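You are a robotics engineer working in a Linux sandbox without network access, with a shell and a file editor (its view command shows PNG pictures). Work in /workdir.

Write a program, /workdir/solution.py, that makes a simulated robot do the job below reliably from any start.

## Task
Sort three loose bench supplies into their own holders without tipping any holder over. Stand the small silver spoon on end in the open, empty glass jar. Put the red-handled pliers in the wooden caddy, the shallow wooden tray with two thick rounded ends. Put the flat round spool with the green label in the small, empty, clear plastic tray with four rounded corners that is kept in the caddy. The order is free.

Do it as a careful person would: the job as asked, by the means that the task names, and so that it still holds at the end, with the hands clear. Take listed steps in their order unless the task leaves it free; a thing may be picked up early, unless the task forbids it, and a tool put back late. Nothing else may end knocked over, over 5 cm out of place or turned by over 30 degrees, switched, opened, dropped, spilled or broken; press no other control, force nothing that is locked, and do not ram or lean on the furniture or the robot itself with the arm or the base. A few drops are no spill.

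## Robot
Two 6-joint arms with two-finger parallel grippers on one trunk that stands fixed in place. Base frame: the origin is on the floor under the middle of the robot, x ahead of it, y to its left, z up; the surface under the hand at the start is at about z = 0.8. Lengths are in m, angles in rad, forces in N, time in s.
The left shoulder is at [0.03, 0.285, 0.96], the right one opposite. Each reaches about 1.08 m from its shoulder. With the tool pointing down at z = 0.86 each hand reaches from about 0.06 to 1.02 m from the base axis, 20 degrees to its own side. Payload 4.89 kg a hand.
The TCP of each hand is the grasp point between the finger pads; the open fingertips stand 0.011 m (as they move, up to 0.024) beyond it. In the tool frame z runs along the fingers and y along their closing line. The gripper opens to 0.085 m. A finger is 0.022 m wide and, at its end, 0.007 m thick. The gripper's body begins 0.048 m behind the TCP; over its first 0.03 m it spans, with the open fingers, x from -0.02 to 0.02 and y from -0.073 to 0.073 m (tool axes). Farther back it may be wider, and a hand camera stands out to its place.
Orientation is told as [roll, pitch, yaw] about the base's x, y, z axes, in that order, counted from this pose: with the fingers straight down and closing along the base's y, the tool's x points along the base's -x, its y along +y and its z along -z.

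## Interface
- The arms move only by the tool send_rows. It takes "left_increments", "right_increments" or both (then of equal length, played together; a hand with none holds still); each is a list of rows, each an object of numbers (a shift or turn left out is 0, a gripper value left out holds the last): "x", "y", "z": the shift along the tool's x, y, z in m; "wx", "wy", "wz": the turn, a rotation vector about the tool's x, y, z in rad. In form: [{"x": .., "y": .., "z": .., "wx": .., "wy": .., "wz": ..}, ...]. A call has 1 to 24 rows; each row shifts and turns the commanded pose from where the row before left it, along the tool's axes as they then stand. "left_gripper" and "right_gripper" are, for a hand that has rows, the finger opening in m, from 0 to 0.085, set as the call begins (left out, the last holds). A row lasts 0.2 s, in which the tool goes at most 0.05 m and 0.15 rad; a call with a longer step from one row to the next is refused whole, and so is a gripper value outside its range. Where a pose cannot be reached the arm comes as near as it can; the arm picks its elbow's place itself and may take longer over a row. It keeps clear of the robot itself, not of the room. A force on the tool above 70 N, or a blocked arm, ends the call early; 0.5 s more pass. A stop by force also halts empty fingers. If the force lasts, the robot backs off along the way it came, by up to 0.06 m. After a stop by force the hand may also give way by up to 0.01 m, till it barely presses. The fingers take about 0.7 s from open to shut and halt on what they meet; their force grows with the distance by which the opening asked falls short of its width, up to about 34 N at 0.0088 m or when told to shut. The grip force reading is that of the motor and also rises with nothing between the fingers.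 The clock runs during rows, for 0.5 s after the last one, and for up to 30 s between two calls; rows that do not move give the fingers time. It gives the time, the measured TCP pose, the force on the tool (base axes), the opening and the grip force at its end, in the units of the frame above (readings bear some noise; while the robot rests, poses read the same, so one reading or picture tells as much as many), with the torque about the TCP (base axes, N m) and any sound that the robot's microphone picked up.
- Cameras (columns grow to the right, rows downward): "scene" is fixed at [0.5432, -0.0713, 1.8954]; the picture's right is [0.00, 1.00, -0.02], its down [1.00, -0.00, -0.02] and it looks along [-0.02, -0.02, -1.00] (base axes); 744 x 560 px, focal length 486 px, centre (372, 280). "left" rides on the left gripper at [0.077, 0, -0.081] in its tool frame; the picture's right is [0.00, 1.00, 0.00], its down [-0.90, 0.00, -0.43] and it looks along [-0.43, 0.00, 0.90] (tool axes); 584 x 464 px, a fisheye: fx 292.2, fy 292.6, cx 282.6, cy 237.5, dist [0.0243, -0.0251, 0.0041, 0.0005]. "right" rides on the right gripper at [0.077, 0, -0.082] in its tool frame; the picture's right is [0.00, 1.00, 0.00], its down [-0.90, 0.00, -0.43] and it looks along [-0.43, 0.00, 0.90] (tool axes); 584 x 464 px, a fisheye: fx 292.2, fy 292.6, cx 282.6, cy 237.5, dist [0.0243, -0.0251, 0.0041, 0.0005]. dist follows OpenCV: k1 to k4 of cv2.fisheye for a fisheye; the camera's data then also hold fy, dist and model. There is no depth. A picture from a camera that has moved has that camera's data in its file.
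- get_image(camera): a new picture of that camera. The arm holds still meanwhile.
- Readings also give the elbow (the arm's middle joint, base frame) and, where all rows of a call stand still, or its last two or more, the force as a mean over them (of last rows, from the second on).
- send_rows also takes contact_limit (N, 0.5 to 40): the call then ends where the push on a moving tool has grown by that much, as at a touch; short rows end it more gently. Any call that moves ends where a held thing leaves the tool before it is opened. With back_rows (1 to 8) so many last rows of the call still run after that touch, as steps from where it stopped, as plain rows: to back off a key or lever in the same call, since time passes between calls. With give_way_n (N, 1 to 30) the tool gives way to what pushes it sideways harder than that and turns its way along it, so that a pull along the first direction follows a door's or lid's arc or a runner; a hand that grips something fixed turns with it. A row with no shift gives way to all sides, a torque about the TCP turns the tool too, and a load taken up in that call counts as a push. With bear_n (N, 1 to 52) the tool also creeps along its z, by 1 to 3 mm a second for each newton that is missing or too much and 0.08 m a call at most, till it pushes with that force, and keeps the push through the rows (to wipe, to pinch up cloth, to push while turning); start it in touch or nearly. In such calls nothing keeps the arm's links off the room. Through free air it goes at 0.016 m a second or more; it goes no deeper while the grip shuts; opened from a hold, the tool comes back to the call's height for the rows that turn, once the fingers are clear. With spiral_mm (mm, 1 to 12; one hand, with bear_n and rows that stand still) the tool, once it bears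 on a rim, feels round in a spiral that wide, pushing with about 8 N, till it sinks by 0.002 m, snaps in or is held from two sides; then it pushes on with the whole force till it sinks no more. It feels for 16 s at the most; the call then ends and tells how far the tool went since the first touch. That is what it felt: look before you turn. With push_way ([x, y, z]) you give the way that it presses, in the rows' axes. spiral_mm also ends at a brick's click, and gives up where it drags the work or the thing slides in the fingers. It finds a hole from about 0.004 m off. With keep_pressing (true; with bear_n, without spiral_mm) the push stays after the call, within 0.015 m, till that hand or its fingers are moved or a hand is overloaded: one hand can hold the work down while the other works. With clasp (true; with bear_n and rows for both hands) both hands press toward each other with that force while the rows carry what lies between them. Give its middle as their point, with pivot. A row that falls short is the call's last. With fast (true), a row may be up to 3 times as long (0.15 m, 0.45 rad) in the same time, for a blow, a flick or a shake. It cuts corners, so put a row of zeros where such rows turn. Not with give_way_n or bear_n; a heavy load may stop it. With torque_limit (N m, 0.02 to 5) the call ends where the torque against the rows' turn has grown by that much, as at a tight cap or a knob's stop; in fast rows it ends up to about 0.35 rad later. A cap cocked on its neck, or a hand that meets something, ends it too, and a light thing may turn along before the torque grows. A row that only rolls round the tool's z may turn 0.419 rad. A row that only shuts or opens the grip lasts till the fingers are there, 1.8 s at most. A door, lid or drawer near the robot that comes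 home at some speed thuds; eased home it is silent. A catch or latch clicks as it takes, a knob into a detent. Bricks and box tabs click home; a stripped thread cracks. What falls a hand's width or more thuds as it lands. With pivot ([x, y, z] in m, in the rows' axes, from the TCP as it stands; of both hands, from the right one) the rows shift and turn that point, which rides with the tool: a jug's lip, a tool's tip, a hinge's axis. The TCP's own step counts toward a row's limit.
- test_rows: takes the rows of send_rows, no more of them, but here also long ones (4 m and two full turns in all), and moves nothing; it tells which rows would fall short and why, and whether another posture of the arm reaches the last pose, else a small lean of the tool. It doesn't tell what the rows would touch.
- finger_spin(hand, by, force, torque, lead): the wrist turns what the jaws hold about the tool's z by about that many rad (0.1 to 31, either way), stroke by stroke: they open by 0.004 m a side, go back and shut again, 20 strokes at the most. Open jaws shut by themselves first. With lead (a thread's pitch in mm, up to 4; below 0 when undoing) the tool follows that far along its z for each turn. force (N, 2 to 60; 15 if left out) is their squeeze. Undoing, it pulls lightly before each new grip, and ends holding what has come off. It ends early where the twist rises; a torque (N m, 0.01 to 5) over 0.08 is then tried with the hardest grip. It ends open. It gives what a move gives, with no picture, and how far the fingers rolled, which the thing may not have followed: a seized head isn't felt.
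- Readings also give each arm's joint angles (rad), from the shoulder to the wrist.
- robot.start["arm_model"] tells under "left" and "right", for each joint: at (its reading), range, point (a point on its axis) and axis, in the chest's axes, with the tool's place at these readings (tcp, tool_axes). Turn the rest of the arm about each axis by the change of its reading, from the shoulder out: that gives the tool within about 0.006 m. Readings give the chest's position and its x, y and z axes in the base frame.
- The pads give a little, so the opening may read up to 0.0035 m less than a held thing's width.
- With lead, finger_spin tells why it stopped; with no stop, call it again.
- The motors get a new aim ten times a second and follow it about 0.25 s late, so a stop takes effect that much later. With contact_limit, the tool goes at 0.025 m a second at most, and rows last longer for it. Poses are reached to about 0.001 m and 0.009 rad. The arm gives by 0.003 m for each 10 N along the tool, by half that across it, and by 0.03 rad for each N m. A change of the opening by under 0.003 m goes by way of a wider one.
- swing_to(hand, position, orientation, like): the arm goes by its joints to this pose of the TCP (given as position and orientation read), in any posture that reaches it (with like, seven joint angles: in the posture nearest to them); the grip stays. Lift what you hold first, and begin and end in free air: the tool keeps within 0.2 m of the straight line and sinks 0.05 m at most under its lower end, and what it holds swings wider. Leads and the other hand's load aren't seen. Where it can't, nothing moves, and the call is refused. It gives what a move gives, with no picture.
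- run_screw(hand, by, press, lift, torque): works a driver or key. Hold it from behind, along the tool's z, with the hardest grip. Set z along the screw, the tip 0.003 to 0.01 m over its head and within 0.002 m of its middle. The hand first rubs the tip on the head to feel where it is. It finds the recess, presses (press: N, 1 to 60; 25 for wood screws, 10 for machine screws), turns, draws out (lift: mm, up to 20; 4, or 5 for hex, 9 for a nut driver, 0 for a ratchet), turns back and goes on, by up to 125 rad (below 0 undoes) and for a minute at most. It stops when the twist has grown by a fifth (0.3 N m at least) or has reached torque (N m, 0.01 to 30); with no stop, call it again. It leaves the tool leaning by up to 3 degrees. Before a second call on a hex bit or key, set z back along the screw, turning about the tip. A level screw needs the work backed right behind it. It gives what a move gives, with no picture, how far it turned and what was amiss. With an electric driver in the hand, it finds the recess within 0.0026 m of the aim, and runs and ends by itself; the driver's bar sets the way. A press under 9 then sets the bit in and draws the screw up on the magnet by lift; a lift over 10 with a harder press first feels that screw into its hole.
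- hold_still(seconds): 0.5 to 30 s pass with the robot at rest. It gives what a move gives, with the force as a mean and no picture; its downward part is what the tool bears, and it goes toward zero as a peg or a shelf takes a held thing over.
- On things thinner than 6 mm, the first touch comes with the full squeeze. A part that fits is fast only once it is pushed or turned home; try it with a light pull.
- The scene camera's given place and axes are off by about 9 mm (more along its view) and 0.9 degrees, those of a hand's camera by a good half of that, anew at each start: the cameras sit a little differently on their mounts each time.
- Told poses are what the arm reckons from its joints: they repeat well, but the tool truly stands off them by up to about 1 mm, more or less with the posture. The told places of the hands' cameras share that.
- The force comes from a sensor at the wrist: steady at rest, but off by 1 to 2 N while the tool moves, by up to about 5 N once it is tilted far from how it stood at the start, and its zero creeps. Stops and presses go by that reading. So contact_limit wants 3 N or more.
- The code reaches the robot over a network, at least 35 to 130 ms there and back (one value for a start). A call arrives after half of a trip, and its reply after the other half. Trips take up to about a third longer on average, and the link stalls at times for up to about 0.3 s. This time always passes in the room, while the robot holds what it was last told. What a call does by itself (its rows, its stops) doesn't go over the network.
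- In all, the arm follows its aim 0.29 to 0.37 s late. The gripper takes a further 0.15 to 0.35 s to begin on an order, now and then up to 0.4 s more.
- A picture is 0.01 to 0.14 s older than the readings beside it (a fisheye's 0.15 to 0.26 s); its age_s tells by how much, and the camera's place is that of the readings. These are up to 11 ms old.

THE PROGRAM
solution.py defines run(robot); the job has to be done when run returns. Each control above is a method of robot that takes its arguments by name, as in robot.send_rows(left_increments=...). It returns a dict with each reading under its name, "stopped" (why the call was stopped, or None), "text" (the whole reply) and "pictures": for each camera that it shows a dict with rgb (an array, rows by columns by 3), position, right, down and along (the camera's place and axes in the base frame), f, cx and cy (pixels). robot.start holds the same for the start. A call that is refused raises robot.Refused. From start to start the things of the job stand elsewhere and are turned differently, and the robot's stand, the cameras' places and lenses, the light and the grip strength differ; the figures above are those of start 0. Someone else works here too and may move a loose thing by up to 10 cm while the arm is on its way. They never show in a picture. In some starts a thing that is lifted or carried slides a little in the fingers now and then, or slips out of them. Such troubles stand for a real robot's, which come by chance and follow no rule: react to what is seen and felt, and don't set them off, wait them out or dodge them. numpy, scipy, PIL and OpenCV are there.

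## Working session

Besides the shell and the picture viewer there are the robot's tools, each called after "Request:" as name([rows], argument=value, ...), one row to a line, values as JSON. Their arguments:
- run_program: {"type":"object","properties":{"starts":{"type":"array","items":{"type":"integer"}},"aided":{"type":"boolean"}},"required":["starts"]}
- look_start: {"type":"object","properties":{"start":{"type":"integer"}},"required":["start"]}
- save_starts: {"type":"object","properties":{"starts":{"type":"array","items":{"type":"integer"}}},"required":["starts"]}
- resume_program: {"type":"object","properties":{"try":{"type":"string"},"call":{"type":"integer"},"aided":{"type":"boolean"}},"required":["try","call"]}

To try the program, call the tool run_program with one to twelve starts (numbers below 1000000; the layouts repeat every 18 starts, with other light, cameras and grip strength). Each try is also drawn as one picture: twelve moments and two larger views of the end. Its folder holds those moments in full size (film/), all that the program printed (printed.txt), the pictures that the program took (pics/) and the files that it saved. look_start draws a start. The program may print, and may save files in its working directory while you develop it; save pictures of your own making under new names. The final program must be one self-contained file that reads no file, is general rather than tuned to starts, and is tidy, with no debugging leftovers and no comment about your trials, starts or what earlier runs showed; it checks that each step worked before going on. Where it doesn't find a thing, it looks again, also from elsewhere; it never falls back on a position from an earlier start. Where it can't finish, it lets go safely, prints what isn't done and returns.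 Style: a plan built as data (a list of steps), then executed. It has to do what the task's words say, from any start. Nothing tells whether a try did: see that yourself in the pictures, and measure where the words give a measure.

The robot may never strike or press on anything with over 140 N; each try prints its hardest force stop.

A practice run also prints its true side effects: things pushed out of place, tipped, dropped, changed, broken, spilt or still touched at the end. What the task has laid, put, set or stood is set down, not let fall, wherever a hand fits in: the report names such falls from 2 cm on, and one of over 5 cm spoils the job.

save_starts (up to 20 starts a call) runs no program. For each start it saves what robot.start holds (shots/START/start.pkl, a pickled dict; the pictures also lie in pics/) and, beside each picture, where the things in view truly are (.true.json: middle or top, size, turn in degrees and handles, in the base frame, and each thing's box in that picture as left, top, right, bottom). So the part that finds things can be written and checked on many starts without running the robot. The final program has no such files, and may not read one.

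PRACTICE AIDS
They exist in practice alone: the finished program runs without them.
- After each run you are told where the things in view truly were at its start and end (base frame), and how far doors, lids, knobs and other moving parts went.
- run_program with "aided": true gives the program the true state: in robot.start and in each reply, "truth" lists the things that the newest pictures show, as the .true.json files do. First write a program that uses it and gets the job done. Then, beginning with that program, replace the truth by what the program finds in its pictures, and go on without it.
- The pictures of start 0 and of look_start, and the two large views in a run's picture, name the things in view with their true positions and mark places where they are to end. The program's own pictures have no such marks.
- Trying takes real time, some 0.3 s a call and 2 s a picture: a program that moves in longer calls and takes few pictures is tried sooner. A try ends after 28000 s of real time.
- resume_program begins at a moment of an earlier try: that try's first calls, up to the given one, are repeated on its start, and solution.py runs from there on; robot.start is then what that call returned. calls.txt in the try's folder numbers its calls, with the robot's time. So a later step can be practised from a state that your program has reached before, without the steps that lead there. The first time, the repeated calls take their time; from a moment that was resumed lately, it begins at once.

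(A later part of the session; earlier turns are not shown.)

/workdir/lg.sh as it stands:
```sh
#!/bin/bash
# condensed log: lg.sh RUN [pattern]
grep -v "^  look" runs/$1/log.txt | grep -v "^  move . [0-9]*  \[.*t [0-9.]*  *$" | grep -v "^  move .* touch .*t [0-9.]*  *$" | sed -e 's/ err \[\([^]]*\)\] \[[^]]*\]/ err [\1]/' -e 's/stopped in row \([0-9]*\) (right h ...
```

Request:
run_program(starts=[25,26,27,29,30,31,32,33,34,35], aided=true)

```text
start 25: the program ran to its end; ended at 422 s after 236 calls; force stops 0; side effects: none; picture: runs/011_start25/film.png
truly, at the start (base frame, m): bead spoon middle [0.444, -0.172, 0.807], turned 162.0 degrees; empty bead jar middle [0.57, -0.136, 0.839], turned -161.0 degrees; pliers middle [0.964, -0.154, 0.808], turned 139.0 degrees; wooden caddy middle [0.521, 0.126, 0.828], turned 83.0 degrees; stretch cord spool middle [0.739, -0.186, 0.806], turned -40.0 degrees; clear spool tray middle [0.573, 0.038, 0.812], turned 83.0 degrees; cleaner lid middle [0.681, -0.35, 0.916], turned to -0.0 degrees (shut 0.0, open 100.0); beading wire spool middle [0.541, 0.109, 0.812], turned 32.0 degrees; glue carton middle [0.601, 0.165, 0.818], turned 83.0 degrees; small glue bottle middle [0.601, 0.173, 0.815], turned 160.0 degrees; spool plug middle [0.489, 0.085, 0.811], turned 90.0 degrees; bead reamer middle [0.566, 0.187, 0.81], turned 82.0 degrees; clear thread spool middle [0.496, 0.039, 0.81], turned 90.0 degrees; tweezer leg middle [0.517, 0.217, 0.809], turned to -0.0 degrees (shut 0.0, open 2.0); steel tweezers middle [0.522, 0.219, 0.806], turned 16.0 degrees; needle case cap middle [0.629, -0.038, 0.818], turned 83.0 degrees
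truly, at the end (base frame, m): bead spoon middle [0.573, -0.126, 0.865], turned -104.0 degrees; empty bead jar middle [0.57, -0.136, 0.839], turned -161.0 degrees; pliers middle [0.456, 0.127, 0.813], turned -103.0 degrees; wooden caddy middle [0.521, 0.126, 0.828], turned 83.0 degrees; stretch cord spool middle [0.572, 0.037, 0.812], turned 67.0 degrees; clear spool tray middle [0.573, 0.038, 0.812], turned 83.0 degrees; ultrasonic cleaner plug middle [0.408, -0.3, 0.885], turned 90.0 degrees; cleaner lid middle [0.681, -0.35, 0.916], turned to -0.0 degrees (shut 0.0, open 100.0); needle case cap middle [0.629, -0.038, 0.818], turned 83.0 degrees; ultrasonic cleaner cord middle [0.496, -0.328, 0.811]; clear thread spool middle [0.496, 0.038, 0.81], turned 90.0 degrees; ultrasonic cleaner middle [0.697, -0.35, 0.855], turned 90.0 degrees; spool plug middle [0.489, 0.085, 0.811], turned 90.0 degrees; beading wire spool middle [0.541, 0.109, 0.812], turned 32.0 degrees; UV resin lamp plug middle [0.408, 0.61, 0.885], turned 90.0 degrees; cleaner start key middle [0.781, -0.35, 0.854], slid to -0.0 (shut 0.0, open 0.002)
truly, parts that move: cleaner lid turns from 0 (shut) to 100 (open) degrees: -0 at the start, -0 to -0 on the way, -0 at the end; tweezer leg turns from 0 (shut) to 2 (open) degrees: -0 at the start, -0 to -0 on the way, -0 at the end; cleaner start key slides from 0 (shut) to 2 (open) mm: -0 at the start, -0 to -0 on the way, -0 at the end; felt polishing wheel turns from -3600 (shut) to 3600 (open) degrees: -3600 at the start, -3600 to -3600 on the way, -3600 at the end
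put the spool in the clear tray: the spool cannot be put in as it is held
put the pliers in the caddy: the pliers slipped out of the fingers

start 26: the program ran to its end; ended at 362 s after 209 calls; force stops 0; side effects: none; picture: runs/011_start26/film.png
truly, at the start (base frame, m): bead spoon middle [0.499, -0.239, 0.807], turned 87.0 degrees; empty bead jar middle [0.788, -0.228, 0.839], turned 0.0 degrees; pliers middle [0.876, -0.135, 0.808], turned 174.0 degrees; wooden caddy middle [0.571, 0.076, 0.828], turned 83.0 degrees; stretch cord spool middle [0.603, -0.217, 0.806], turned -20.0 degrees; clear spool tray middle [0.623, -0.012, 0.812], turned 83.0 degrees; ultrasonic cleaner plug middle [0.458, -0.35, 0.885], turned 90.0 degrees; beading wire spool middle [0.591, 0.059, 0.812], turned 32.0 degrees; spool plug middle [0.539, 0.035, 0.811], turned 90.0 degrees; tweezer leg middle [0.567, 0.167, 0.809], turned to -0.0 degrees (shut 0.0, open 2.0); bead reamer middle [0.616, 0.137, 0.81], turned 82.0 degrees; glue carton middle [0.651, 0.115, 0.818], turned 83.0 degrees; steel tweezers middle [0.572, 0.168, 0.806], turned 16.0 degrees; clear thread spool middle [0.547, -0.012, 0.81], turned 90.0 degrees; marked zip packet middle [0.744, 0.181, 0.817], turned 136.0 degrees; leaf charm middle [0.772, 0.104, 0.812], turned 94.0 degrees
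truly, at the end (base frame, m): bead spoon middle [0.803, -0.237, 0.871], turned 151.0 degrees; empty bead jar middle [0.788, -0.228, 0.839], turned 0.0 degrees; pliers middle [0.506, 0.082, 0.813], turned -116.0 degrees; wooden caddy middle [0.57, 0.075, 0.828], turned 83.0 degrees; stretch cord spool middle [0.621, -0.011, 0.812], turned -84.0 degrees; clear spool tray middle [0.623, -0.013, 0.812], turned 83.0 degrees; ultrasonic cleaner plug middle [0.458, -0.35, 0.885], turned 90.0 degrees; needle case cap middle [0.678, -0.089, 0.818], turned 83.0 degrees; clear thread spool middle [0.546, -0.012, 0.81], turned 90.0 degrees; spool plug middle [0.539, 0.035, 0.811], turned 90.0 degrees; beading wire spool middle [0.591, 0.058, 0.812], turned 32.0 degrees; cleaner lid middle [0.731, -0.4, 0.916], turned to -0.0 degrees (shut 0.0, open 100.0); ultrasonic cleaner cord middle [0.546, -0.378, 0.811]; UV resin lamp plug middle [0.458, 0.56, 0.885], turned 90.0 degrees; glue carton middle [0.65, 0.115, 0.818], turned 82.0 degrees; bead reamer middle [0.616, 0.136, 0.81], turned 82.0 degrees
truly, parts that move: tweezer leg turns from 0 (shut) to 2 (open) degrees: -0 at the start, -0 to -0 on the way, -0 at the end; cleaner lid turns from 0 (shut) to 100 (open) degrees: -0 at the start, -0 to -0 on the way, -0 at the end; cleaner start key slides from 0 (shut) to 2 (open) mm: -0 at the start, -0 to -0 on the way, -0 at the end

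start 27: the program ran to its end; ended at 362 s after 211 calls; force stops 0; side effects: none; picture: runs/011_start27/film.png
truly, at the start (base frame, m): bead spoon middle [0.433, -0.107, 0.807], turned 98.0 degrees; empty bead jar middle [0.563, -0.197, 0.839], turned 51.0 degrees; pliers middle [0.835, -0.076, 0.808], turned -13.0 degrees; wooden caddy middle [0.571, 0.176, 0.828], turned 83.0 degrees; stretch cord spool middle [0.58, -0.1, 0.806], turned 90.0 degrees; clear spool tray middle [0.623, 0.088, 0.812], turned 83.0 degrees; ultrasonic cleaner plug middle [0.458, -0.25, 0.885], turned 90.0 degrees; ultrasonic cleaner cord middle [0.546, -0.278, 0.811]; spool plug middle [0.539, 0.135, 0.811], turned 90.0 degrees; beading wire spool middle [0.591, 0.159, 0.812], turned 32.0 degrees; clear thread spool middle [0.546, 0.089, 0.81], turned 90.0 degrees; cleaner lid middle [0.731, -0.3, 0.916], turned to -0.0 degrees (shut 0.0, open 100.0); bead reamer middle [0.616, 0.237, 0.81], turned 82.0 degrees; glue carton middle [0.651, 0.215, 0.818], turned 83.0 degrees; tweezer leg middle [0.567, 0.267, 0.809], turned to -0.0 degrees (shut 0.0, open 2.0); steel tweezers middle [0.572, 0.269, 0.806], turned 16.0 degrees
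truly, at the end (base frame, m): bead spoon middle [0.57, -0.205, 0.865], turned 130.0 degrees; empty bead jar middle [0.563, -0.197, 0.839], turned 51.0 degrees; pliers middle [0.529, 0.207, 0.813], turned 73.0 degrees; wooden caddy middle [0.571, 0.176, 0.828], turned 83.0 degrees; stretch cord spool middle [0.622, 0.09, 0.812], turned -5.0 degrees; clear spool tray middle [0.623, 0.088, 0.812], turned 83.0 degrees; ultrasonic cleaner plug middle [0.458, -0.25, 0.885], turned 90.0 degrees; cleaner lid middle [0.731, -0.3, 0.916], turned to -0.0 degrees (shut 0.0, open 100.0); ultrasonic cleaner cord middle [0.546, -0.278, 0.811]; needle case cap middle [0.679, 0.012, 0.818], turned 83.0 degrees; ultrasonic cleaner middle [0.747, -0.3, 0.855], turned 90.0 degrees; clear thread spool middle [0.546, 0.089, 0.81], turned 90.0 degrees; cleaner start key middle [0.831, -0.3, 0.854], slid to -0.0 (shut 0.0, open 0.002); spool plug middle [0.539, 0.135, 0.811], turned 90.0 degrees; UV resin lamp plug middle [0.458, 0.66, 0.885], turned 90.0 degrees; beading wire spool middle [0.591, 0.159, 0.812], turned 32.0 degrees
truly, parts that move: cleaner lid turns from 0 (shut) to 100 (open) degrees: -0 at the start, -0 to -0 on the way, -0 at the end; tweezer leg turns from 0 (shut) to 2 (open) degrees: -0 at the start, -0 to -0 on the way, -0 at the end; cleaner start key slides from 0 (shut) to 2 (open) mm: -0 at the start, -0 to -0 on the way, -0 at the end

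start 29: the program ran to its end; ended at 284 s after 159 calls; force stops 0; side effects: none; picture: runs/011_start29/film.png
truly, at the start (base frame, m): bead spoon middle [0.482, -0.23, 0.807], turned -165.0 degrees; empty bead jar middle [0.661, -0.222, 0.839], turned -110.0 degrees; pliers middle [0.775, -0.145, 0.808], turned 79.0 degrees; wooden caddy middle [0.521, 0.126, 0.828], turned 83.0 degrees; stretch cord spool middle [0.439, -0.137, 0.806], turned 35.0 degrees; clear spool tray middle [0.573, 0.038, 0.812], turned 83.0 degrees; ultrasonic cleaner plug middle [0.408, -0.3, 0.885], turned 90.0 degrees; beading wire spool middle [0.541, 0.109, 0.812], turned 32.0 degrees; glue carton middle [0.601, 0.165, 0.818], turned 83.0 degrees; bead reamer middle [0.566, 0.187, 0.81], turned 82.0 degrees; spool plug middle [0.489, 0.085, 0.811], turned 90.0 degrees; tweezer leg middle [0.517, 0.217, 0.809], turned to -0.0 degrees (shut 0.0, open 2.0); clear thread spool middle [0.497, 0.038, 0.81], turned 90.0 degrees; cleaner lid middle [0.681, -0.35, 0.916], turned to -0.0 degrees (shut 0.0, open 100.0); steel tweezers middle [0.522, 0.218, 0.806], turned 16.0 degrees; marked zip packet middle [0.694, 0.231, 0.817], turned 136.0 degrees
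truly, at the end (base frame, m): bead spoon middle [0.481, -0.235, 0.807], turned -168.0 degrees; empty bead jar middle [0.661, -0.222, 0.839], turned -110.0 degrees; pliers middle [0.459, 0.152, 0.813], turned -98.0 degrees; wooden caddy middle [0.521, 0.125, 0.828], turned 83.0 degrees; stretch cord spool middle [0.572, 0.038, 0.812], turned -48.0 degrees; clear spool tray middle [0.573, 0.038, 0.812], turned 83.0 degrees; ultrasonic cleaner plug middle [0.408, -0.3, 0.885], turned 90.0 degrees; cleaner lid middle [0.681, -0.35, 0.916], turned to -0.0 degrees (shut 0.0, open 100.0); needle case cap middle [0.628, -0.038, 0.818], turned 83.0 degrees; ultrasonic cleaner cord middle [0.496, -0.328, 0.811]; clear thread spool middle [0.496, 0.038, 0.81], turned 90.0 degrees; ultrasonic cleaner middle [0.697, -0.35, 0.855], turned 90.0 degrees; spool plug middle [0.489, 0.085, 0.811], turned 90.0 degrees; beading wire spool middle [0.541, 0.109, 0.812], turned 32.0 degrees; UV resin lamp plug middle [0.408, 0.61, 0.885], turned 90.0 degrees; cleaner start key middle [0.781, -0.35, 0.854], slid to -0.0 (shut 0.0, open 0.002)
truly, parts that move: tweezer leg turns from 0 (shut) to 2 (open) degrees: -0 at the start, -0 to 0.3 on the way, -0 at the end; cleaner lid turns from 0 (shut) to 100 (open) degrees: -0 at the start, -0 to -0 on the way, -0 at the end; cleaner start key slides from 0 (shut) to 2 (open) mm: -0 at the start, -0 to -0 on the way, -0 at the end
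stand the spoon in the jar: the fingers did not shut well on the spoon
stand the spoon in the jar: the hand cannot get at the spoon
stand the spoon in the jar: the hand cannot get at the spoon
Not done: stand the spoon in the jar (the hand cannot get at the spoon).

start 30: the program ran to its end; ended at 404 s after 233 calls; force stops 0; side effects: none; picture: runs/011_start30/film.png
truly, at the start (base frame, m): bead spoon middle [0.43, -0.1, 0.807], turned 90.0 degrees; empty bead jar middle [0.627, -0.093, 0.839], turned -68.0 degrees; pliers middle [0.832, -0.027, 0.808], turned -176.0 degrees; wooden caddy middle [0.521, 0.176, 0.828], turned 83.0 degrees; stretch cord spool middle [0.516, -0.172, 0.806], turned -108.0 degrees; clear spool tray middle [0.573, 0.088, 0.812], turned 83.0 degrees; ultrasonic cleaner plug middle [0.408, -0.25, 0.885], turned 90.0 degrees; cleaner lid middle [0.681, -0.3, 0.916], turned to -0.0 degrees (shut 0.0, open 100.0); glue carton middle [0.601, 0.215, 0.818], turned 83.0 degrees; bead reamer middle [0.566, 0.237, 0.81], turned 82.0 degrees; tweezer leg middle [0.517, 0.267, 0.809], turned to -0.0 degrees (shut 0.0, open 2.0); beading wire spool middle [0.541, 0.159, 0.812], turned 32.0 degrees; marked zip packet middle [0.694, 0.281, 0.817], turned 136.0 degrees; steel tweezers middle [0.522, 0.268, 0.806], turned 16.0 degrees; leaf charm middle [0.722, 0.204, 0.812], turned 94.0 degrees; tangle of findings middle [0.719, 0.229, 0.807], turned 90.0 degrees
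truly, at the end (base frame, m): bead spoon middle [0.618, -0.087, 0.865], turned -34.0 degrees; empty bead jar middle [0.627, -0.093, 0.839], turned -68.0 degrees; pliers middle [0.461, 0.204, 0.813], turned -96.0 degrees; wooden caddy middle [0.521, 0.175, 0.828], turned 83.0 degrees; stretch cord spool middle [0.573, 0.088, 0.812], turned 137.0 degrees; clear spool tray middle [0.573, 0.088, 0.812], turned 83.0 degrees; cleaner lid middle [0.681, -0.3, 0.916], turned to -0.0 degrees (shut 0.0, open 100.0); ultrasonic cleaner plug middle [0.408, -0.25, 0.885], turned 90.0 degrees; ultrasonic cleaner cord middle [0.496, -0.278, 0.811]; ultrasonic cleaner middle [0.697, -0.3, 0.855], turned 90.0 degrees; needle case cap middle [0.629, 0.012, 0.818], turned 83.0 degrees; cleaner start key middle [0.781, -0.3, 0.854], slid to -0.0 (shut 0.0, open 0.002); clear thread spool middle [0.497, 0.088, 0.81], turned 90.0 degrees; UV resin lamp plug middle [0.408, 0.66, 0.885], turned 90.0 degrees; spool plug middle [0.489, 0.135, 0.811], turned 90.0 degrees; beading wire spool middle [0.541, 0.159, 0.812], turned 32.0 degrees
truly, parts that move: cleaner lid turns from 0 (shut) to 100 (open) degrees: -0 at the start, -0 to -0 on the way, -0 at the end; tweezer leg turns from 0 (shut) to 2 (open) degrees: -0 at the start, -0 to 0.8 on the way, 0 at the end; cleaner start key slides from 0 (shut) to 2 (open) mm: -0 at the start, -0 to -0 on the way, -0 at the end
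put the pliers in the caddy: the pliers slipped out of the fingers
put the pliers in the caddy: the pliers slipped out of the fingers

start 31: the program ran to its end; ended at 356 s after 207 calls; force stops 0; side effects: none; picture: runs/011_start31/film.png
truly, at the start (base frame, m): bead spoon middle [0.455, -0.148, 0.807], turned 0.0 degrees; empty bead jar middle [0.776, -0.208, 0.839], turned 160.0 degrees; pliers middle [1.024, -0.079, 0.808], turned 5.0 degrees; wooden caddy middle [0.571, 0.126, 0.828], turned 83.0 degrees; stretch cord spool middle [0.665, -0.187, 0.806], turned 121.0 degrees; clear spool tray middle [0.623, 0.038, 0.812], turned 83.0 degrees; cleaner lid middle [0.731, -0.35, 0.916], turned to -0.0 degrees (shut 0.0, open 100.0); ultrasonic cleaner plug middle [0.458, -0.3, 0.885], turned 90.0 degrees; ultrasonic cleaner middle [0.747, -0.35, 0.855], turned 90.0 degrees; ultrasonic cleaner cord middle [0.546, -0.328, 0.811]; cleaner start key middle [0.831, -0.35, 0.854], slid to -0.0 (shut 0.0, open 0.002); beaded bangle middle [0.62, -0.51, 0.804], turned 90.0 degrees; beaded bangle middle [0.71, -0.51, 0.804], turned 90.0 degrees; beading wire spool middle [0.591, 0.109, 0.812], turned 32.0 degrees; tweezer leg middle [0.567, 0.217, 0.809], turned to -0.0 degrees (shut 0.0, open 2.0); spool plug middle [0.539, 0.085, 0.811], turned 90.0 degrees
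truly, at the end (base frame, m): bead spoon middle [0.791, -0.218, 0.872], turned 146.0 degrees; empty bead jar middle [0.776, -0.208, 0.839], turned 160.0 degrees; pliers middle [0.503, 0.12, 0.813], turned -116.0 degrees; wooden caddy middle [0.57, 0.125, 0.828], turned 83.0 degrees; stretch cord spool middle [0.622, 0.037, 0.812], turned 67.0 degrees; clear spool tray middle [0.623, 0.037, 0.812], turned 83.0 degrees; ultrasonic cleaner plug middle [0.458, -0.3, 0.885], turned 90.0 degrees; cleaner lid middle [0.731, -0.35, 0.916], turned to -0.0 degrees (shut 0.0, open 100.0); needle case cap middle [0.678, -0.039, 0.818], turned 83.0 degrees; ultrasonic cleaner cord middle [0.546, -0.328, 0.811]; clear thread spool middle [0.546, 0.038, 0.81], turned 90.0 degrees; spool plug middle [0.539, 0.085, 0.811], turned 90.0 degrees; ultrasonic cleaner middle [0.747, -0.35, 0.855], turned 90.0 degrees; UV resin lamp plug middle [0.458, 0.61, 0.885], turned 90.0 degrees; beading wire spool middle [0.594, 0.109, 0.812], turned 33.0 degrees; cleaner start key middle [0.831, -0.35, 0.854], slid to -0.0 (shut 0.0, open 0.002)
truly, parts that move: cleaner lid turns from 0 (shut) to 100 (open) degrees: -0 at the start, -0 to -0 on the way, -0 at the end; cleaner start key slides from 0 (shut) to 2 (open) mm: -0 at the start, -0 to -0 on the way, -0 at the end; tweezer leg turns from 0 (shut) to 2 (open) degrees: -0 at the start, -0 to -0 on the way, -0 at the end
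put the pliers in the caddy: the fingers did not shut well on the pliers

start 32: the program ran to its end; ended at 417 s after 250 calls; force stops 0; side effects: none; picture: runs/011_start32/film.png
truly, at the start (base frame, m): bead spoon middle [0.48, -0.15, 0.807], turned 90.0 degrees; empty bead jar middle [0.699, -0.13, 0.839], turned -179.0 degrees; pliers middle [0.945, -0.112, 0.808], turned -29.0 degrees; wooden caddy middle [0.571, 0.126, 0.828], turned 83.0 degrees; stretch cord spool middle [0.612, -0.162, 0.806], turned -152.0 degrees; clear spool tray middle [0.623, 0.038, 0.812], turned 83.0 degrees; cleaner lid middle [0.731, -0.35, 0.916], turned to -0.0 degrees (shut 0.0, open 100.0); ultrasonic cleaner plug middle [0.458, -0.3, 0.885], turned 90.0 degrees; ultrasonic cleaner middle [0.747, -0.35, 0.855], turned 90.0 degrees; ultrasonic cleaner cord middle [0.546, -0.328, 0.811]; beaded bangle middle [0.62, -0.51, 0.804], turned 90.0 degrees; beaded bangle middle [0.71, -0.51, 0.804], turned 90.0 degrees; cleaner start key middle [0.831, -0.35, 0.854], slid to -0.0 (shut 0.0, open 0.002); beading wire spool middle [0.591, 0.109, 0.812], turned 32.0 degrees; spool plug middle [0.539, 0.085, 0.811], turned 90.0 degrees; clear thread spool middle [0.547, 0.038, 0.81], turned 90.0 degrees
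truly, at the end (base frame, m): bead spoon middle [0.709, -0.133, 0.865], turned 159.0 degrees; empty bead jar middle [0.699, -0.13, 0.839], turned -179.0 degrees; pliers middle [0.502, 0.115, 0.813], turned -102.0 degrees; wooden caddy middle [0.571, 0.125, 0.828], turned 83.0 degrees; stretch cord spool middle [0.621, 0.038, 0.812], turned 142.0 degrees; clear spool tray middle [0.623, 0.038, 0.812], turned 83.0 degrees; ultrasonic cleaner plug middle [0.458, -0.3, 0.885], turned 90.0 degrees; cleaner lid middle [0.731, -0.35, 0.916], turned to -0.0 degrees (shut 0.0, open 100.0); needle case cap middle [0.678, -0.038, 0.818], turned 83.0 degrees; ultrasonic cleaner cord middle [0.546, -0.328, 0.811]; clear thread spool middle [0.546, 0.038, 0.81], turned 90.0 degrees; spool plug middle [0.539, 0.085, 0.811], turned 90.0 degrees; ultrasonic cleaner middle [0.747, -0.35, 0.855], turned 90.0 degrees; UV resin lamp plug middle [0.458, 0.61, 0.885], turned 90.0 degrees; beading wire spool middle [0.591, 0.109, 0.812], turned 32.0 degrees; cleaner start key middle [0.831, -0.35, 0.854], slid to -0.0 (shut 0.0, open 0.002)
truly, parts that move: cleaner lid turns from 0 (shut) to 100 (open) degrees: -0 at the start, -0 to -0 on the way, -0 at the end; cleaner start key slides from 0 (shut) to 2 (open) mm: -0 at the start, -0 to -0 on the way, -0 at the end; felt polishing wheel turns from -3600 (shut) to 3600 (open) degrees: -3600 at the start, -3600 to -3600 on the way, -3600 at the end; tweezer leg turns from 0 (shut) to 2 (open) degrees: -0 at the start, -0 to -0 on the way, -0 at the end
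stand the spoon in the jar: the fingers did not shut well on the spoon
stand the spoon in the jar: the spoon slipped out of the fingers

start 33: the program ran to its end; ended at 351 s after 209 calls; force stops 0; side effects: none; picture: runs/011_start33/film.png
truly, at the start (base frame, m): bead spoon middle [0.547, -0.163, 0.807], turned -168.0 degrees; empty bead jar middle [0.792, -0.197, 0.839], turned -112.0 degrees; pliers middle [0.914, -0.187, 0.808], turned 120.0 degrees; wooden caddy middle [0.571, 0.076, 0.828], turned 83.0 degrees; stretch cord spool middle [0.549, -0.262, 0.806], turned -15.0 degrees; clear spool tray middle [0.623, -0.012, 0.812], turned 83.0 degrees; beading wire spool middle [0.591, 0.059, 0.812], turned 32.0 degrees; spool plug middle [0.539, 0.035, 0.811], turned 90.0 degrees; bead reamer middle [0.616, 0.137, 0.81], turned 82.0 degrees; glue carton middle [0.651, 0.115, 0.818], turned 83.0 degrees; ultrasonic cleaner plug middle [0.458, -0.35, 0.885], turned 90.0 degrees; tweezer leg middle [0.567, 0.167, 0.809], turned to -0.0 degrees (shut 0.0, open 2.0); steel tweezers middle [0.572, 0.169, 0.806], turned 16.0 degrees; clear thread spool middle [0.547, -0.011, 0.81], turned 90.0 degrees; cleaner lid middle [0.731, -0.4, 0.916], turned to -0.0 degrees (shut 0.0, open 100.0); marked zip packet middle [0.744, 0.181, 0.817], turned 136.0 degrees
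truly, at the end (base frame, m): bead spoon middle [0.8, -0.19, 0.865], turned -139.0 degrees; empty bead jar middle [0.792, -0.197, 0.839], turned -112.0 degrees; pliers middle [0.509, 0.093, 0.813], turned -96.0 degrees; wooden caddy middle [0.571, 0.076, 0.828], turned 83.0 degrees; stretch cord spool middle [0.622, -0.011, 0.812], turned -60.0 degrees; clear spool tray middle [0.623, -0.012, 0.812], turned 83.0 degrees; ultrasonic cleaner plug middle [0.458, -0.35, 0.885], turned 90.0 degrees; needle case cap middle [0.679, -0.088, 0.818], turned 83.0 degrees; clear thread spool middle [0.547, -0.011, 0.81], turned 90.0 degrees; spool plug middle [0.539, 0.035, 0.811], turned 90.0 degrees; cleaner lid middle [0.731, -0.4, 0.916], turned to -0.0 degrees (shut 0.0, open 100.0); beading wire spool middle [0.591, 0.059, 0.812], turned 32.0 degrees; ultrasonic cleaner cord middle [0.546, -0.378, 0.811]; UV resin lamp plug middle [0.458, 0.56, 0.885], turned 90.0 degrees; glue carton middle [0.651, 0.115, 0.818], turned 83.0 degrees; ultrasonic cleaner middle [0.747, -0.4, 0.855], turned 90.0 degrees
truly, parts that move: tweezer leg turns from 0 (shut) to 2 (open) degrees: -0 at the start, -0 to 0.3 on the way, -0 at the end; cleaner lid turns from 0 (shut) to 100 (open) degrees: -0 at the start, -0 to -0 on the way, -0 at the end; cleaner start key slides from 0 (shut) to 2 (open) mm: -0 at the start, -0 to -0 on the way, -0 at the end

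start 34: the program ran to its end; ended at 536 s after 306 calls; force stops 0; side effects: none; picture: runs/011_start34/film.png
truly, at the start (base frame, m): bead spoon middle [0.257, -0.101, 0.807], turned 27.0 degrees; empty bead jar middle [0.499, -0.142, 0.839], turned 162.0 degrees; pliers middle [0.604, -0.097, 0.808], turned -87.0 degrees; wooden caddy middle [0.371, 0.176, 0.828], turned 83.0 degrees; stretch cord spool middle [0.395, -0.141, 0.806], turned 26.0 degrees; clear spool tray middle [0.423, 0.088, 0.812], turned 83.0 degrees; cleaner lid middle [0.531, -0.3, 0.916], turned to -0.0 degrees (shut 0.0, open 100.0); ultrasonic cleaner middle [0.547, -0.3, 0.855], turned 90.0 degrees; cleaner start key middle [0.631, -0.3, 0.854], slid to -0.0 (shut 0.0, open 0.002); teardrop blank middle [0.608, 0.165, 0.812], turned 28.0 degrees; leaf charm middle [0.572, 0.204, 0.812], turned 94.0 degrees; tangle of chain middle [0.588, 0.167, 0.807], turned 90.0 degrees; tangle of chain middle [0.57, 0.191, 0.807], turned 90.0 degrees; tangle of findings middle [0.6, 0.185, 0.807], turned 90.0 degrees; glue carton middle [0.451, 0.215, 0.818], turned 83.0 degrees; tangle of findings middle [0.569, 0.229, 0.807], turned 90.0 degrees
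truly, at the end (base frame, m): bead spoon middle [0.516, -0.147, 0.872], turned 168.0 degrees; empty bead jar middle [0.499, -0.142, 0.839], turned 162.0 degrees; pliers middle [0.313, 0.2, 0.813], turned -97.0 degrees; wooden caddy middle [0.371, 0.175, 0.828], turned 83.0 degrees; stretch cord spool middle [0.422, 0.088, 0.812], turned -48.0 degrees; clear spool tray middle [0.423, 0.088, 0.812], turned 83.0 degrees; cleaner lid middle [0.531, -0.3, 0.916], turned to -0.0 degrees (shut 0.0, open 100.0); cleaner start key middle [0.631, -0.3, 0.854], slid to -0.0 (shut 0.0, open 0.002); ultrasonic cleaner middle [0.547, -0.3, 0.855], turned 90.0 degrees; needle case cap middle [0.479, 0.012, 0.818], turned 83.0 degrees; silver cuff middle [0.778, -0.235, 0.816], turned 0.0 degrees; ultrasonic cleaner plug middle [0.258, -0.25, 0.885], turned 90.0 degrees; ultrasonic cleaner cord middle [0.346, -0.278, 0.811]; long packet of beads middle [0.697, 0.039, 0.803], turned 93.0 degrees; repair tray middle [0.8, -0.3, 0.807], turned 90.0 degrees; water jug middle [0.68, -0.48, 0.872], turned -180.0 degrees
truly, parts that move: cleaner lid turns from 0 (shut) to 100 (open) degrees: -0 at the start, -0 to -0 on the way, -0 at the end; cleaner start key slides from 0 (shut) to 2 (open) mm: -0 at the start, -0 to -0 on the way, -0 at the end; UV lamp start key slides from 0 (shut) to 2 (open) mm: -0 at the start, -0 to -0 on the way, -0 at the end; tweezer leg turns from 0 (shut) to 2 (open) degrees: -0 at the start, -0 to 0.3 on the way, 0 at the end
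stand the spoon in the jar: the jar is not under the hand
stand the spoon in the jar: the jar is not under the hand
stand the spoon in the jar: the jar is not under the hand
stand the spoon in the jar: the jar is not under the hand
stand the spoon in the jar: the jar is not under the hand
stand the spoon in the jar: the jar is not under the hand
stand the spoon in the jar: the jar is not under the hand
stand the spoon in the jar: the jar is not under the hand

start 35: the program ran to its end; ended at 380 s after 223 calls; force stops 0; side effects: none; picture: runs/011_start35/film.png
truly, at the start (base frame, m): bead spoon middle [0.322, -0.204, 0.807], turned -14.0 degrees; empty bead jar middle [0.435, -0.079, 0.839], turned 118.0 degrees; pliers middle [0.646, -0.063, 0.808], turned -171.0 degrees; wooden caddy middle [0.371, 0.176, 0.828], turned 83.0 degrees; stretch cord spool middle [0.309, -0.101, 0.806], turned -98.0 degrees; clear spool tray middle [0.423, 0.088, 0.812], turned 83.0 degrees; cleaner lid middle [0.531, -0.3, 0.916], turned to -0.0 degrees (shut 0.0, open 100.0); teardrop blank middle [0.608, 0.165, 0.812], turned 28.0 degrees; leaf charm middle [0.572, 0.204, 0.812], turned 94.0 degrees; tangle of chain middle [0.588, 0.167, 0.807], turned 90.0 degrees; tangle of chain middle [0.57, 0.191, 0.807], turned 90.0 degrees; ultrasonic cleaner middle [0.547, -0.3, 0.855], turned 90.0 degrees; tangle of findings middle [0.6, 0.185, 0.807], turned 90.0 degrees; glue carton middle [0.451, 0.215, 0.818], turned 83.0 degrees; tangle of chain middle [0.634, 0.167, 0.807], turned 90.0 degrees; tangle of findings middle [0.569, 0.229, 0.807], turned 90.0 degrees
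truly, at the end (base frame, m): bead spoon middle [0.445, -0.081, 0.865], turned 166.0 degrees; empty bead jar middle [0.435, -0.079, 0.839], turned 118.0 degrees; pliers middle [0.309, 0.204, 0.813], turned -98.0 degrees; wooden caddy middle [0.371, 0.176, 0.828], turned 83.0 degrees; stretch cord spool middle [0.422, 0.089, 0.812], turned 165.0 degrees; clear spool tray middle [0.423, 0.088, 0.812], turned 83.0 degrees; cleaner lid middle [0.531, -0.3, 0.916], turned to -0.0 degrees (shut 0.0, open 100.0); cleaner start key middle [0.631, -0.3, 0.854], slid to -0.0 (shut 0.0, open 0.002); ultrasonic cleaner middle [0.547, -0.3, 0.855], turned 90.0 degrees; needle case cap middle [0.479, 0.012, 0.818], turned 83.0 degrees; ultrasonic cleaner plug middle [0.258, -0.25, 0.885], turned 90.0 degrees; silver cuff middle [0.778, -0.235, 0.816], turned 0.0 degrees; ultrasonic cleaner cord middle [0.346, -0.278, 0.811]; long packet of beads middle [0.697, 0.039, 0.803], turned 93.0 degrees; repair tray middle [0.8, -0.3, 0.807], turned 90.0 degrees; UV lamp start key middle [0.53, 0.695, 0.892], slid to -0.0 (shut 0.0, open 0.002)
truly, parts that move: cleaner lid turns from 0 (shut) to 100 (open) degrees: -0 at the start, -0 to -0 on the way, -0 at the end; cleaner start key slides from 0 (shut) to 2 (open) mm: -0 at the start, -0 to -0 on the way, -0 at the end; UV lamp start key slides from 0 (shut) to 2 (open) mm: -0 at the start, -0 to -0 on the way, -0 at the end; tweezer leg turns from 0 (shut) to 2 (open) degrees: -0 at the start, -0 to 0.5 on the way, 0 at the end
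put the spool in the clear tray: no spool between the fingers
```

```bash
cd /workdir; echo "#### 29"; ./lg.sh 011_start29 | sed -n '/== fetch .\{2\}spoon/,$p' | head -40; ./lg.sh 011_start29 "find spoon\|find jar" | head -3; echo "#### 34"; grep -A400 "== fetch .\{2\}spoon" runs/011_start34/log.txt | grep "look\|under\|held\|place\|find\|!!\|TRUE\|jar again" | cut -c1-140 | head -42;  ./lg.sh 011_start34 "under jar"
```

```text
#### 29
== fetch ['spoon', 'jar']
 grasp options 7 direct 23.2 any 18.9
 grasp spoon 15.4 [-40.3 2 32.2] [180 -40 -12.] 0.024 True
 find spoon 1 [(0.49, '[483.5 -228.9 800.] [0 0 -164.7]')] [0.49, 0.45, 0.3, 0.29, 0.29, 0.28, 0.24, 0.18] moved 0.7
 bottom 0.45 [-1 -0.1 0.] [0 0 -0.2]
 grip 0 -> 0.0 25.7 F [-0.7, -0.2, 3.8] t 248.0 
 rise -0.0014
 grip 0.024 -> 0.0241 0.1 F [-1.0, -0.6, 1.1] t 249.4 
!! the fingers did not shut well on the spoon
== fetch ['spoon', 'jar']
 TRUE spoon (0.481, -0.235, 0.807) -168.0 13 (0.797, 0.818) in tool [21 -3 145.]
 propped [(0.32, '[503.6 -46 793.8] [16 6.1 -4.1]')]
 find spoon 2 [(0.43, '[482.3 -233.7 800.] [0 0 -167.6]')] [0.43, 0.28, 0.28, 0.28, 0.27, 0.23, 0.22, 0.22] moved 8.2
!! the hand cannot get at the spoon
 seated 0.74 [-0.7 -0.3 0.7] [-1.6 0.3 0.]
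 check spool [571.9 39.9 806.7] [-1.6 0.3 0.] True
 rating 0.51 [20 57.1 9.5] [1.4 0.2 178.8]
 check pliers [465.8 153.6 809.5] [1.4 0.2 -97.9] True
== fetch ['spoon', 'jar']
!! the hand cannot get at the spoon
== withdraw []
 find spoon 16 [(0.42, '[483.2 -229.3 800.] [0 0 -164.5]')] [0.42, 0.21, 0.21, 0.19, 0.18] moved False
 find jar 16 [(0.39, '[661.9 -220.1 800.] [0 0 0.]')] [0.39, 0.15, 0.13, 0.12] moved False
 find spoon 1 [(0.49, '[483.5 -228.9 800.] [0 0 -164.7]')] [0.49, 0.45, 0.3, 0.29, 0.29, 0.28, 0.24, 0.18] moved 0.7
#### 34
  look 37
 find spoon 1 [(0.45, '[ 255.9 -102.8  800. ] [ 0.   0.  29.3]')] [0.45, 0.34, 0.33, 0.31, 0.24, 0.19, 0.11, 0.06] moved 6.5
  look 38
   TRUE spoon (0.259, -0.106, 0.807) 19.0 22 (0.795, 0.82) in tool [23. -0. 24.]
  look 39
   TRUE spoon (0.249, -0.108, 0.854) 19.0 22 (0.842, 0.866) in tool [22. -0. 24.]
  look 40
 held spoon 0.02 0.19 change [ 3.2 -6.9 -1.4] [-1.1 -0.2 -3.2]
 place 6.4 [ 477.5 -134.1  879.2] [  0.  77. -20.]
   TRUE spoon (0.543, -0.1, 0.923) -29.0 31 (0.884, 0.963) in tool [23. -1. 24.]
  look 41
 held spoon 0.02 0.57 change [ 0.9 -5.1 -7.9] [ 11.9 -11.3  -9.8]
 find jar 1 [(0.39, '[ 498.3 -141.8  800. ] [0. 0. 0.]')] [0.39, 0.35, 0.24, 0.21, 0.14] moved 0.5
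 place 7.8 [ 479.  -134.8  876.7] [  0.  72. -20.]
   TRUE spoon (0.495, -0.137, 0.96) -50.0 83 (0.889, 1.03) in tool [23. -1. 22.]
  look 42
 under jar 0.0 [-0.1  0.   0. ] [0. 0. 0.]
!! the jar is not under the hand
   TRUE spoon (0.522, -0.128, 0.924) -144.0 22 (0.908, 0.94) in tool [21. -1. 23.]
  look 43
   TRUE spoon (0.561, -0.067, 0.924) -142.0 23 (0.908, 0.939) in tool [21. -1. 23.]
  look 44
 find jar 2 [(0.26, '[ 498.3 -140.6  800. ] [0. 0. 0.]')] [0.26, 0.18, 0.14, 0.13] moved 1.2
 place 7.8 [ 479.1 -133.6  876.7] [  0.  72. -20.]
   TRUE spoon (0.539, -0.093, 0.922) -12.0 36 (0.878, 0.967) in tool [23. -1. 24.]
  look 45
 held spoon 0.58 0.62 change [ 1.6 -0.8 -4.7] [ 4.5 -8.4  2.3]
 find jar 1 [(0.41, '[ 498.7 -142.1  800. ] [0. 0. 0.]')] [0.41, 0.37, 0.16, 0.11, 0.07] moved 1.6
 place 7.8 [ 479.5 -135.1  876.7] [  0.  72. -20.]
   TRUE spoon (0.496, -0.137, 0.96) -47.0 83 (0.89, 1.031) in tool [22. -1. 22.]
  look 46
 under jar 0.0 [-0.1  0.   0. ] [0. 0. 0.]
!! the jar is not under the hand
   TRUE spoon (0.522, -0.129, 0.923) -144.0 23 (0.907, 0.939) in tool [21. -2. 24.]
  look 47
   TRUE spoon (0.562, -0.068, 0.924) -141.0 23 (0.908, 0.941) in tool [21. -2. 24.]
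  look 48
 find jar 2 [(0.24, '[ 498.  -140.4  800. ] [0. 0. 0.]')] [0.24, 0.18, 0.15, 0.15] moved 1.9
 place 7.8 [ 478.8 -133.4  876.7] [  0.  72. -20.]
   TRUE spoon (0.539, -0.093, 0.922) -12.0 36 (0.877, 0.966) in tool [24. -1. 23.]
  look 49
 held spoon 0.58 0.6 change [ 1.6 -0.9 -5.5] [ 4.5 -7.8  2.5]
 under jar 0.0 [-0.1 0 0.] [0 0 0.]
 under jar 0.0 [-0.1 0 0.] [0 0 0.]
 under jar 0.0 [-0.1 0 0.] [0 0 0.]
 under jar 0.0 [-0.1 0 0.] [0 0 0.]
 under jar 0.0 [-0.1 0 0.] [0 0 0.]
 under jar 0.0 [-0.1 0 0.] [0 0 0.]
 under jar 0.0 [-0.1 0 0.] [0 0 0.]
 under jar 0.0 [-0.1 0 0.] [0 0 0.]
 under jar 0.36 [-1.4 0.2 0.] [0 0 0.]
```

```bash
cd /workdir && echo "#### 32"; ./lg.sh 011_start32 | sed -n '/== fetch .\{2\}spoon/,/== stand_spoon/p' | head -50; echo "#### 31";  ./lg.sh 011_start31 | sed -n '/== fetch .\{2\}pliers/,/== lay/p'; grep -h " rise" runs/011_*/log.txt | awk '{printf "%s ", $2}'; echo; for s in 25 26 27 29 30 31 32 33 35; do ./lg.sh 011_start$s "under jar\|jar again\|rating.*jar" | tr '\n' '|'; echo; done
```

```text
#### 32
== fetch ['spoon', 'jar']
 grasp options 270 direct inf any 8.7
 grasp spoon 4.3 [-20.7 -0.4 26.7] [180 -12 12.] 0.024 False
 find spoon 1 [(0.56, '[482 -150.6 800.] [0 0 90.8]')] [0.56, 0.53, 0.3, 0.28, 0.28, 0.27, 0.27, 0.26] moved 1.7
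 bottom 0.54 [0.3 0.1 0.] [0 0 -0.7]
 move r 2 touch [0.4825 -0.1726 0.8255] err [0.4 -0.9 0.9] w 0.0244 F [-0.1, -0.7, 1.1] t 235.3 TOUCH
 grip 0 -> 0.0029 19.7 F [0.1, -0.3, 0.9] t 236.7 
 rise -0.0008
 grip 0.024 -> 0.0235 0.1 F [-0.7, -0.8, 2.0] t 238.2 
!! the fingers did not shut well on the spoon
== fetch ['spoon', 'jar']
 TRUE spoon (0.486, -0.149, 0.807) 79.0 18 (0.796, 0.819) in tool [12 0 142.]
 propped [(0.33, '[518 -57.9 801.4] [1.9 1.4 -115.5]')]
 find spoon 2 [(0.5, '[487.3 -149.7 800.] [0 0 77.2]')] [0.5, 0.31, 0.3, 0.28, 0.28, 0.21, 0.2] moved 22.1
 grasp options 232 direct inf any 8.9
 grasp spoon 8.8 [8.3 0 25.3] [180 2 -0.] 0.024 False
 find spoon 1 [(0.59, '[487.4 -148.7 800.] [0 0 76.2]')] [0.59, 0.55, 0.34, 0.28, 0.23, 0.23, 0.2, 0.15] moved 1.7
 bottom 0.5 [-0.8 -0.5 0.] [0 0 2.2]
 grip 0 -> 0.0061 22.8 F [-0.9, 0.3, 4.3] t 271.6 
 rise -0.0003
 TRUE spoon (0.486, -0.149, 0.807) 78.0 14 (0.796, 0.818) in tool [-8 -2 18.]
 taken [-1 1.3 0.] [0 0 -0.5]
 TRUE spoon (0.479, -0.166, 0.807) 74.0 0 (0.8, 0.814) in tool [-26 -4 65.]
 grip 0.02 -> 0.02 0.0 F [0.3, 0.0, -0.6] t 276.7 
!! the spoon slipped out of the fingers
== fetch ['spoon', 'jar']
 propped [(0.34, '[512 -77.7 798.9] [13.7 -0.4 -112.9]')]
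 find spoon 2 [(0.49, '[479.4 -166.5 800.] [0 0 74.5]')] [0.49, 0.32, 0.23, 0.22, 0.19, 0.17] moved 19.4
 grasp options 172 direct inf any 8.9
 grasp spoon 8.8 [-7.7 0 25.3] [180 2 -0.] 0.024 False
 find spoon 1 [(0.54, '[483.2 -165.2 800.] [0 0 71.9]')] [0.54, 0.5, 0.31, 0.29, 0.24, 0.24, 0.18, 0.17] moved 6.9
 bottom 0.5 [-2.1 1 0.] [0 0 1.2]
 grip 0 -> 0.0067 24.3 F [-0.4, 0.0, 4.4] t 309.0 
 rise -0.001
 TRUE spoon (0.48, -0.167, 0.807) 74.0 1 (0.8, 0.814) in tool [7 -1 17.]
 taken [-2.8 1.3 0.] [0 0 0.1]
 TRUE spoon (0.481, -0.165, 0.854) 74.0 1 (0.846, 0.861) in tool [7 -1 17.]
 held spoon 0.46 0.57 change [2.3 -2.7 -1.3] [0.2 -8 2.9]
 aside [531.5 -156 800.] [0 0 -130.1]
 TRUE spoon (0.529, -0.155, 0.847) -130.0 1 (0.839, 0.854) in tool [7 1 17.]
 held spoon 0.4 0.47 change [0.5 -0.4 1.4] [-0.2 -1.2 -0.4]
 move r 5 touch [0.5346 -0.1517 0.8249] err [-0.1 -0.4 2.4] w 0.0067 F [0.0, -0.4, 0.8] t 328.2 TOUCH
 grip 0.0217 -> 0.022 0.0 F [-0.1, -0.4, 0.5] t 329.9 
 grasp options 352 direct 8.8 any 0.7
 grasp spoon 0.7 [-21.8 0 27.1] [180 -19 -0.] 0.024 True
 TRUE spoon (0.53, -0.155, 0.807) -129.0 0 (0.8, 0.814) in tool [13 2 96.]
 find spoon 1 [(0.62, '[530.4 -155.3 800.] [0 0 -129.1]')] [0.62, 0.58, 0.32, 0.23, 0.22, 0.2, 0.19, 0.18] moved 2.7
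 bottom 0.53 [0 -1.2 0.] [0 0 1.]
 move r 2 touch [0.5446 -0.1386 0.8263] err [-0.2 0.5 1.1] w 0.0241 F [0.4, 0.3, 1.1] t 348.3 TOUCH
 grip 0 -> 0.0075 24.8 F [0.7, 0.2, 0.1] t 349.8 
#### 31
== fetch ['pliers', 'caddy']
 grasp options 46 direct 8.8 any 5.9
 grasp pliers 7.2 [-43.6 0.2 23.4] [180 -20 -6.] 0.072 True
 find pliers 1 [(0.55, '[1021.1 -72.6 800.] [0 0 5.5]')] [0.55, 0.51, 0.24, 0.22, 0.19] moved 4.0
 bottom 0.48 [-1.3 -0.8 0.] [0 0 -0.6]
 grip 0 -> 0.0551 37.1 F [-4.5, 0.5, 10.0] t 186.1 
 rise 0.0045
 grip 0.072 -> 0.0724 0.1 F [-0.1, 0.4, 0.7] t 187.8 
!! the fingers did not shut well on the pliers
== fetch ['pliers', 'caddy']
 TRUE pliers (1.024, -0.078, 0.808) 4.0 1 (0.798, 0.817) in tool [-3 -6 200.]
 propped []
 find pliers 2 [(0.53, '[1026.9 -71.1 800.] [0 0 4.1]')] [0.53, 0.23, 0.23, 0.2] moved 5.6
 grasp options 40 direct 14.0 any 6.8
 grasp pliers 6.0 [-23.8 0.4 23.8] [180 -30 -6.] 0.071 True
 find pliers 1 [(0.5, '[1020.2 -72.4 800.] [0 0 3.4]')] [0.5, 0.45, 0.22, 0.2, 0.19] moved 7.1
 bottom 0.45 [-2.2 1.2 0.] [0 0 3.6]
 grip 0 -> 0.0537 37.0 F [0.2, -0.2, 1.5] t 235.3 
 rise -0.0003
 TRUE pliers (1.024, -0.077, 0.808) 4.0 1 (0.798, 0.817) in tool [13 3 26.]
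 taken [0 0.5 0.] [0 0 -0.]
 TRUE pliers (1.001, -0.077, 0.849) 4.0 1 (0.84, 0.858) in tool [14 4 26.]
 held pliers 0.37 0.38 change [-0.1 -0.1 0.8] [0 -1.8 -0.1]
== lay_pliers ['pliers', 'caddy']
-0.0 -0.0 0.0003 -0.0 -0.0004 -0.0002 0.0004 -0.0005 -0.0007 0.0006 0.0003 0.0001 0.0001 -0.0001 0.0001 -0.0014 -0.0 -0.0001 0.0002 0.0009 -0.0 0.0005 0.0045 -0.0003 -0.0005 0.0002 0.0 -0.0008 -0.0003 -0.001 -0.0007 0.001 0.0003 0.0001 -0.0001 -0.0002 0.0004 -0.0007 -0.0003 -0.0 -0.0001 -0.0004 -0.0005 
 under jar 0.39 [0.3 1.6 0.] [0 0 0.]| jar again [0.2 -1.6 0.] [0 0 0.] 0.34 short 0.0| rating 0.33 jar 0.4| rating 0.31 jar 0.4|
 under jar 0.34 [0.8 1.2 0.] [0 0 0.]| jar again [-3.8 5.3 0.] [0 0 0.] 0.2 short 0.0| rating 0.3 jar 0.36| rating 0.28 jar 0.39|
 under jar 0.41 [-1.6 0.5 0.] [0 0 0.]| jar again [-1.1 0 0.] [0 0 0.] 0.3 short 0.0| rating 0.32 jar 0.38| rating 0.29 jar 0.41|

 under jar 0.41 [-0.7 -0.1 0.] [0 0 0.]| under jar 0.43 [-0.4 -0.6 0.] [0 0 0.]| jar again [2 -0.4 0.] [0 0 0.] 0.13 short 0.0| rating 0.33 jar 0.44| rating 0.34 jar 0.44|
 under jar 0.4 [-1 1.2 0.] [0 0 0.]| jar again [3.7 -0.1 0.] [0 0 0.] 0.2 short 0.0| rating 0.34 jar 0.4| rating 0.34 jar 0.42|
 under jar 0.31 [1.2 -2.3 0.] [0 0 0.]| jar again [-4.8 -0.4 0.] [0 0 0.] 0.25 short 0.0| rating 0.29 jar 0.38| rating 0.29 jar 0.39|
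 under jar 0.33 [-0.2 0.8 0.] [0 0 0.]| jar again [2.3 6.2 0.] [0 0 0.] 0.23 short 0.0| rating 0.29 jar 0.45| rating 0.29 jar 0.45|
 under jar 0.38 [-1.9 0.4 0.] [0 0 0.]| jar again [-5.5 2.1 0.] [0 0 0.] 0.19 short 0.0| rating 0.35 jar 0.44| rating 0.36 jar 0.46|
```

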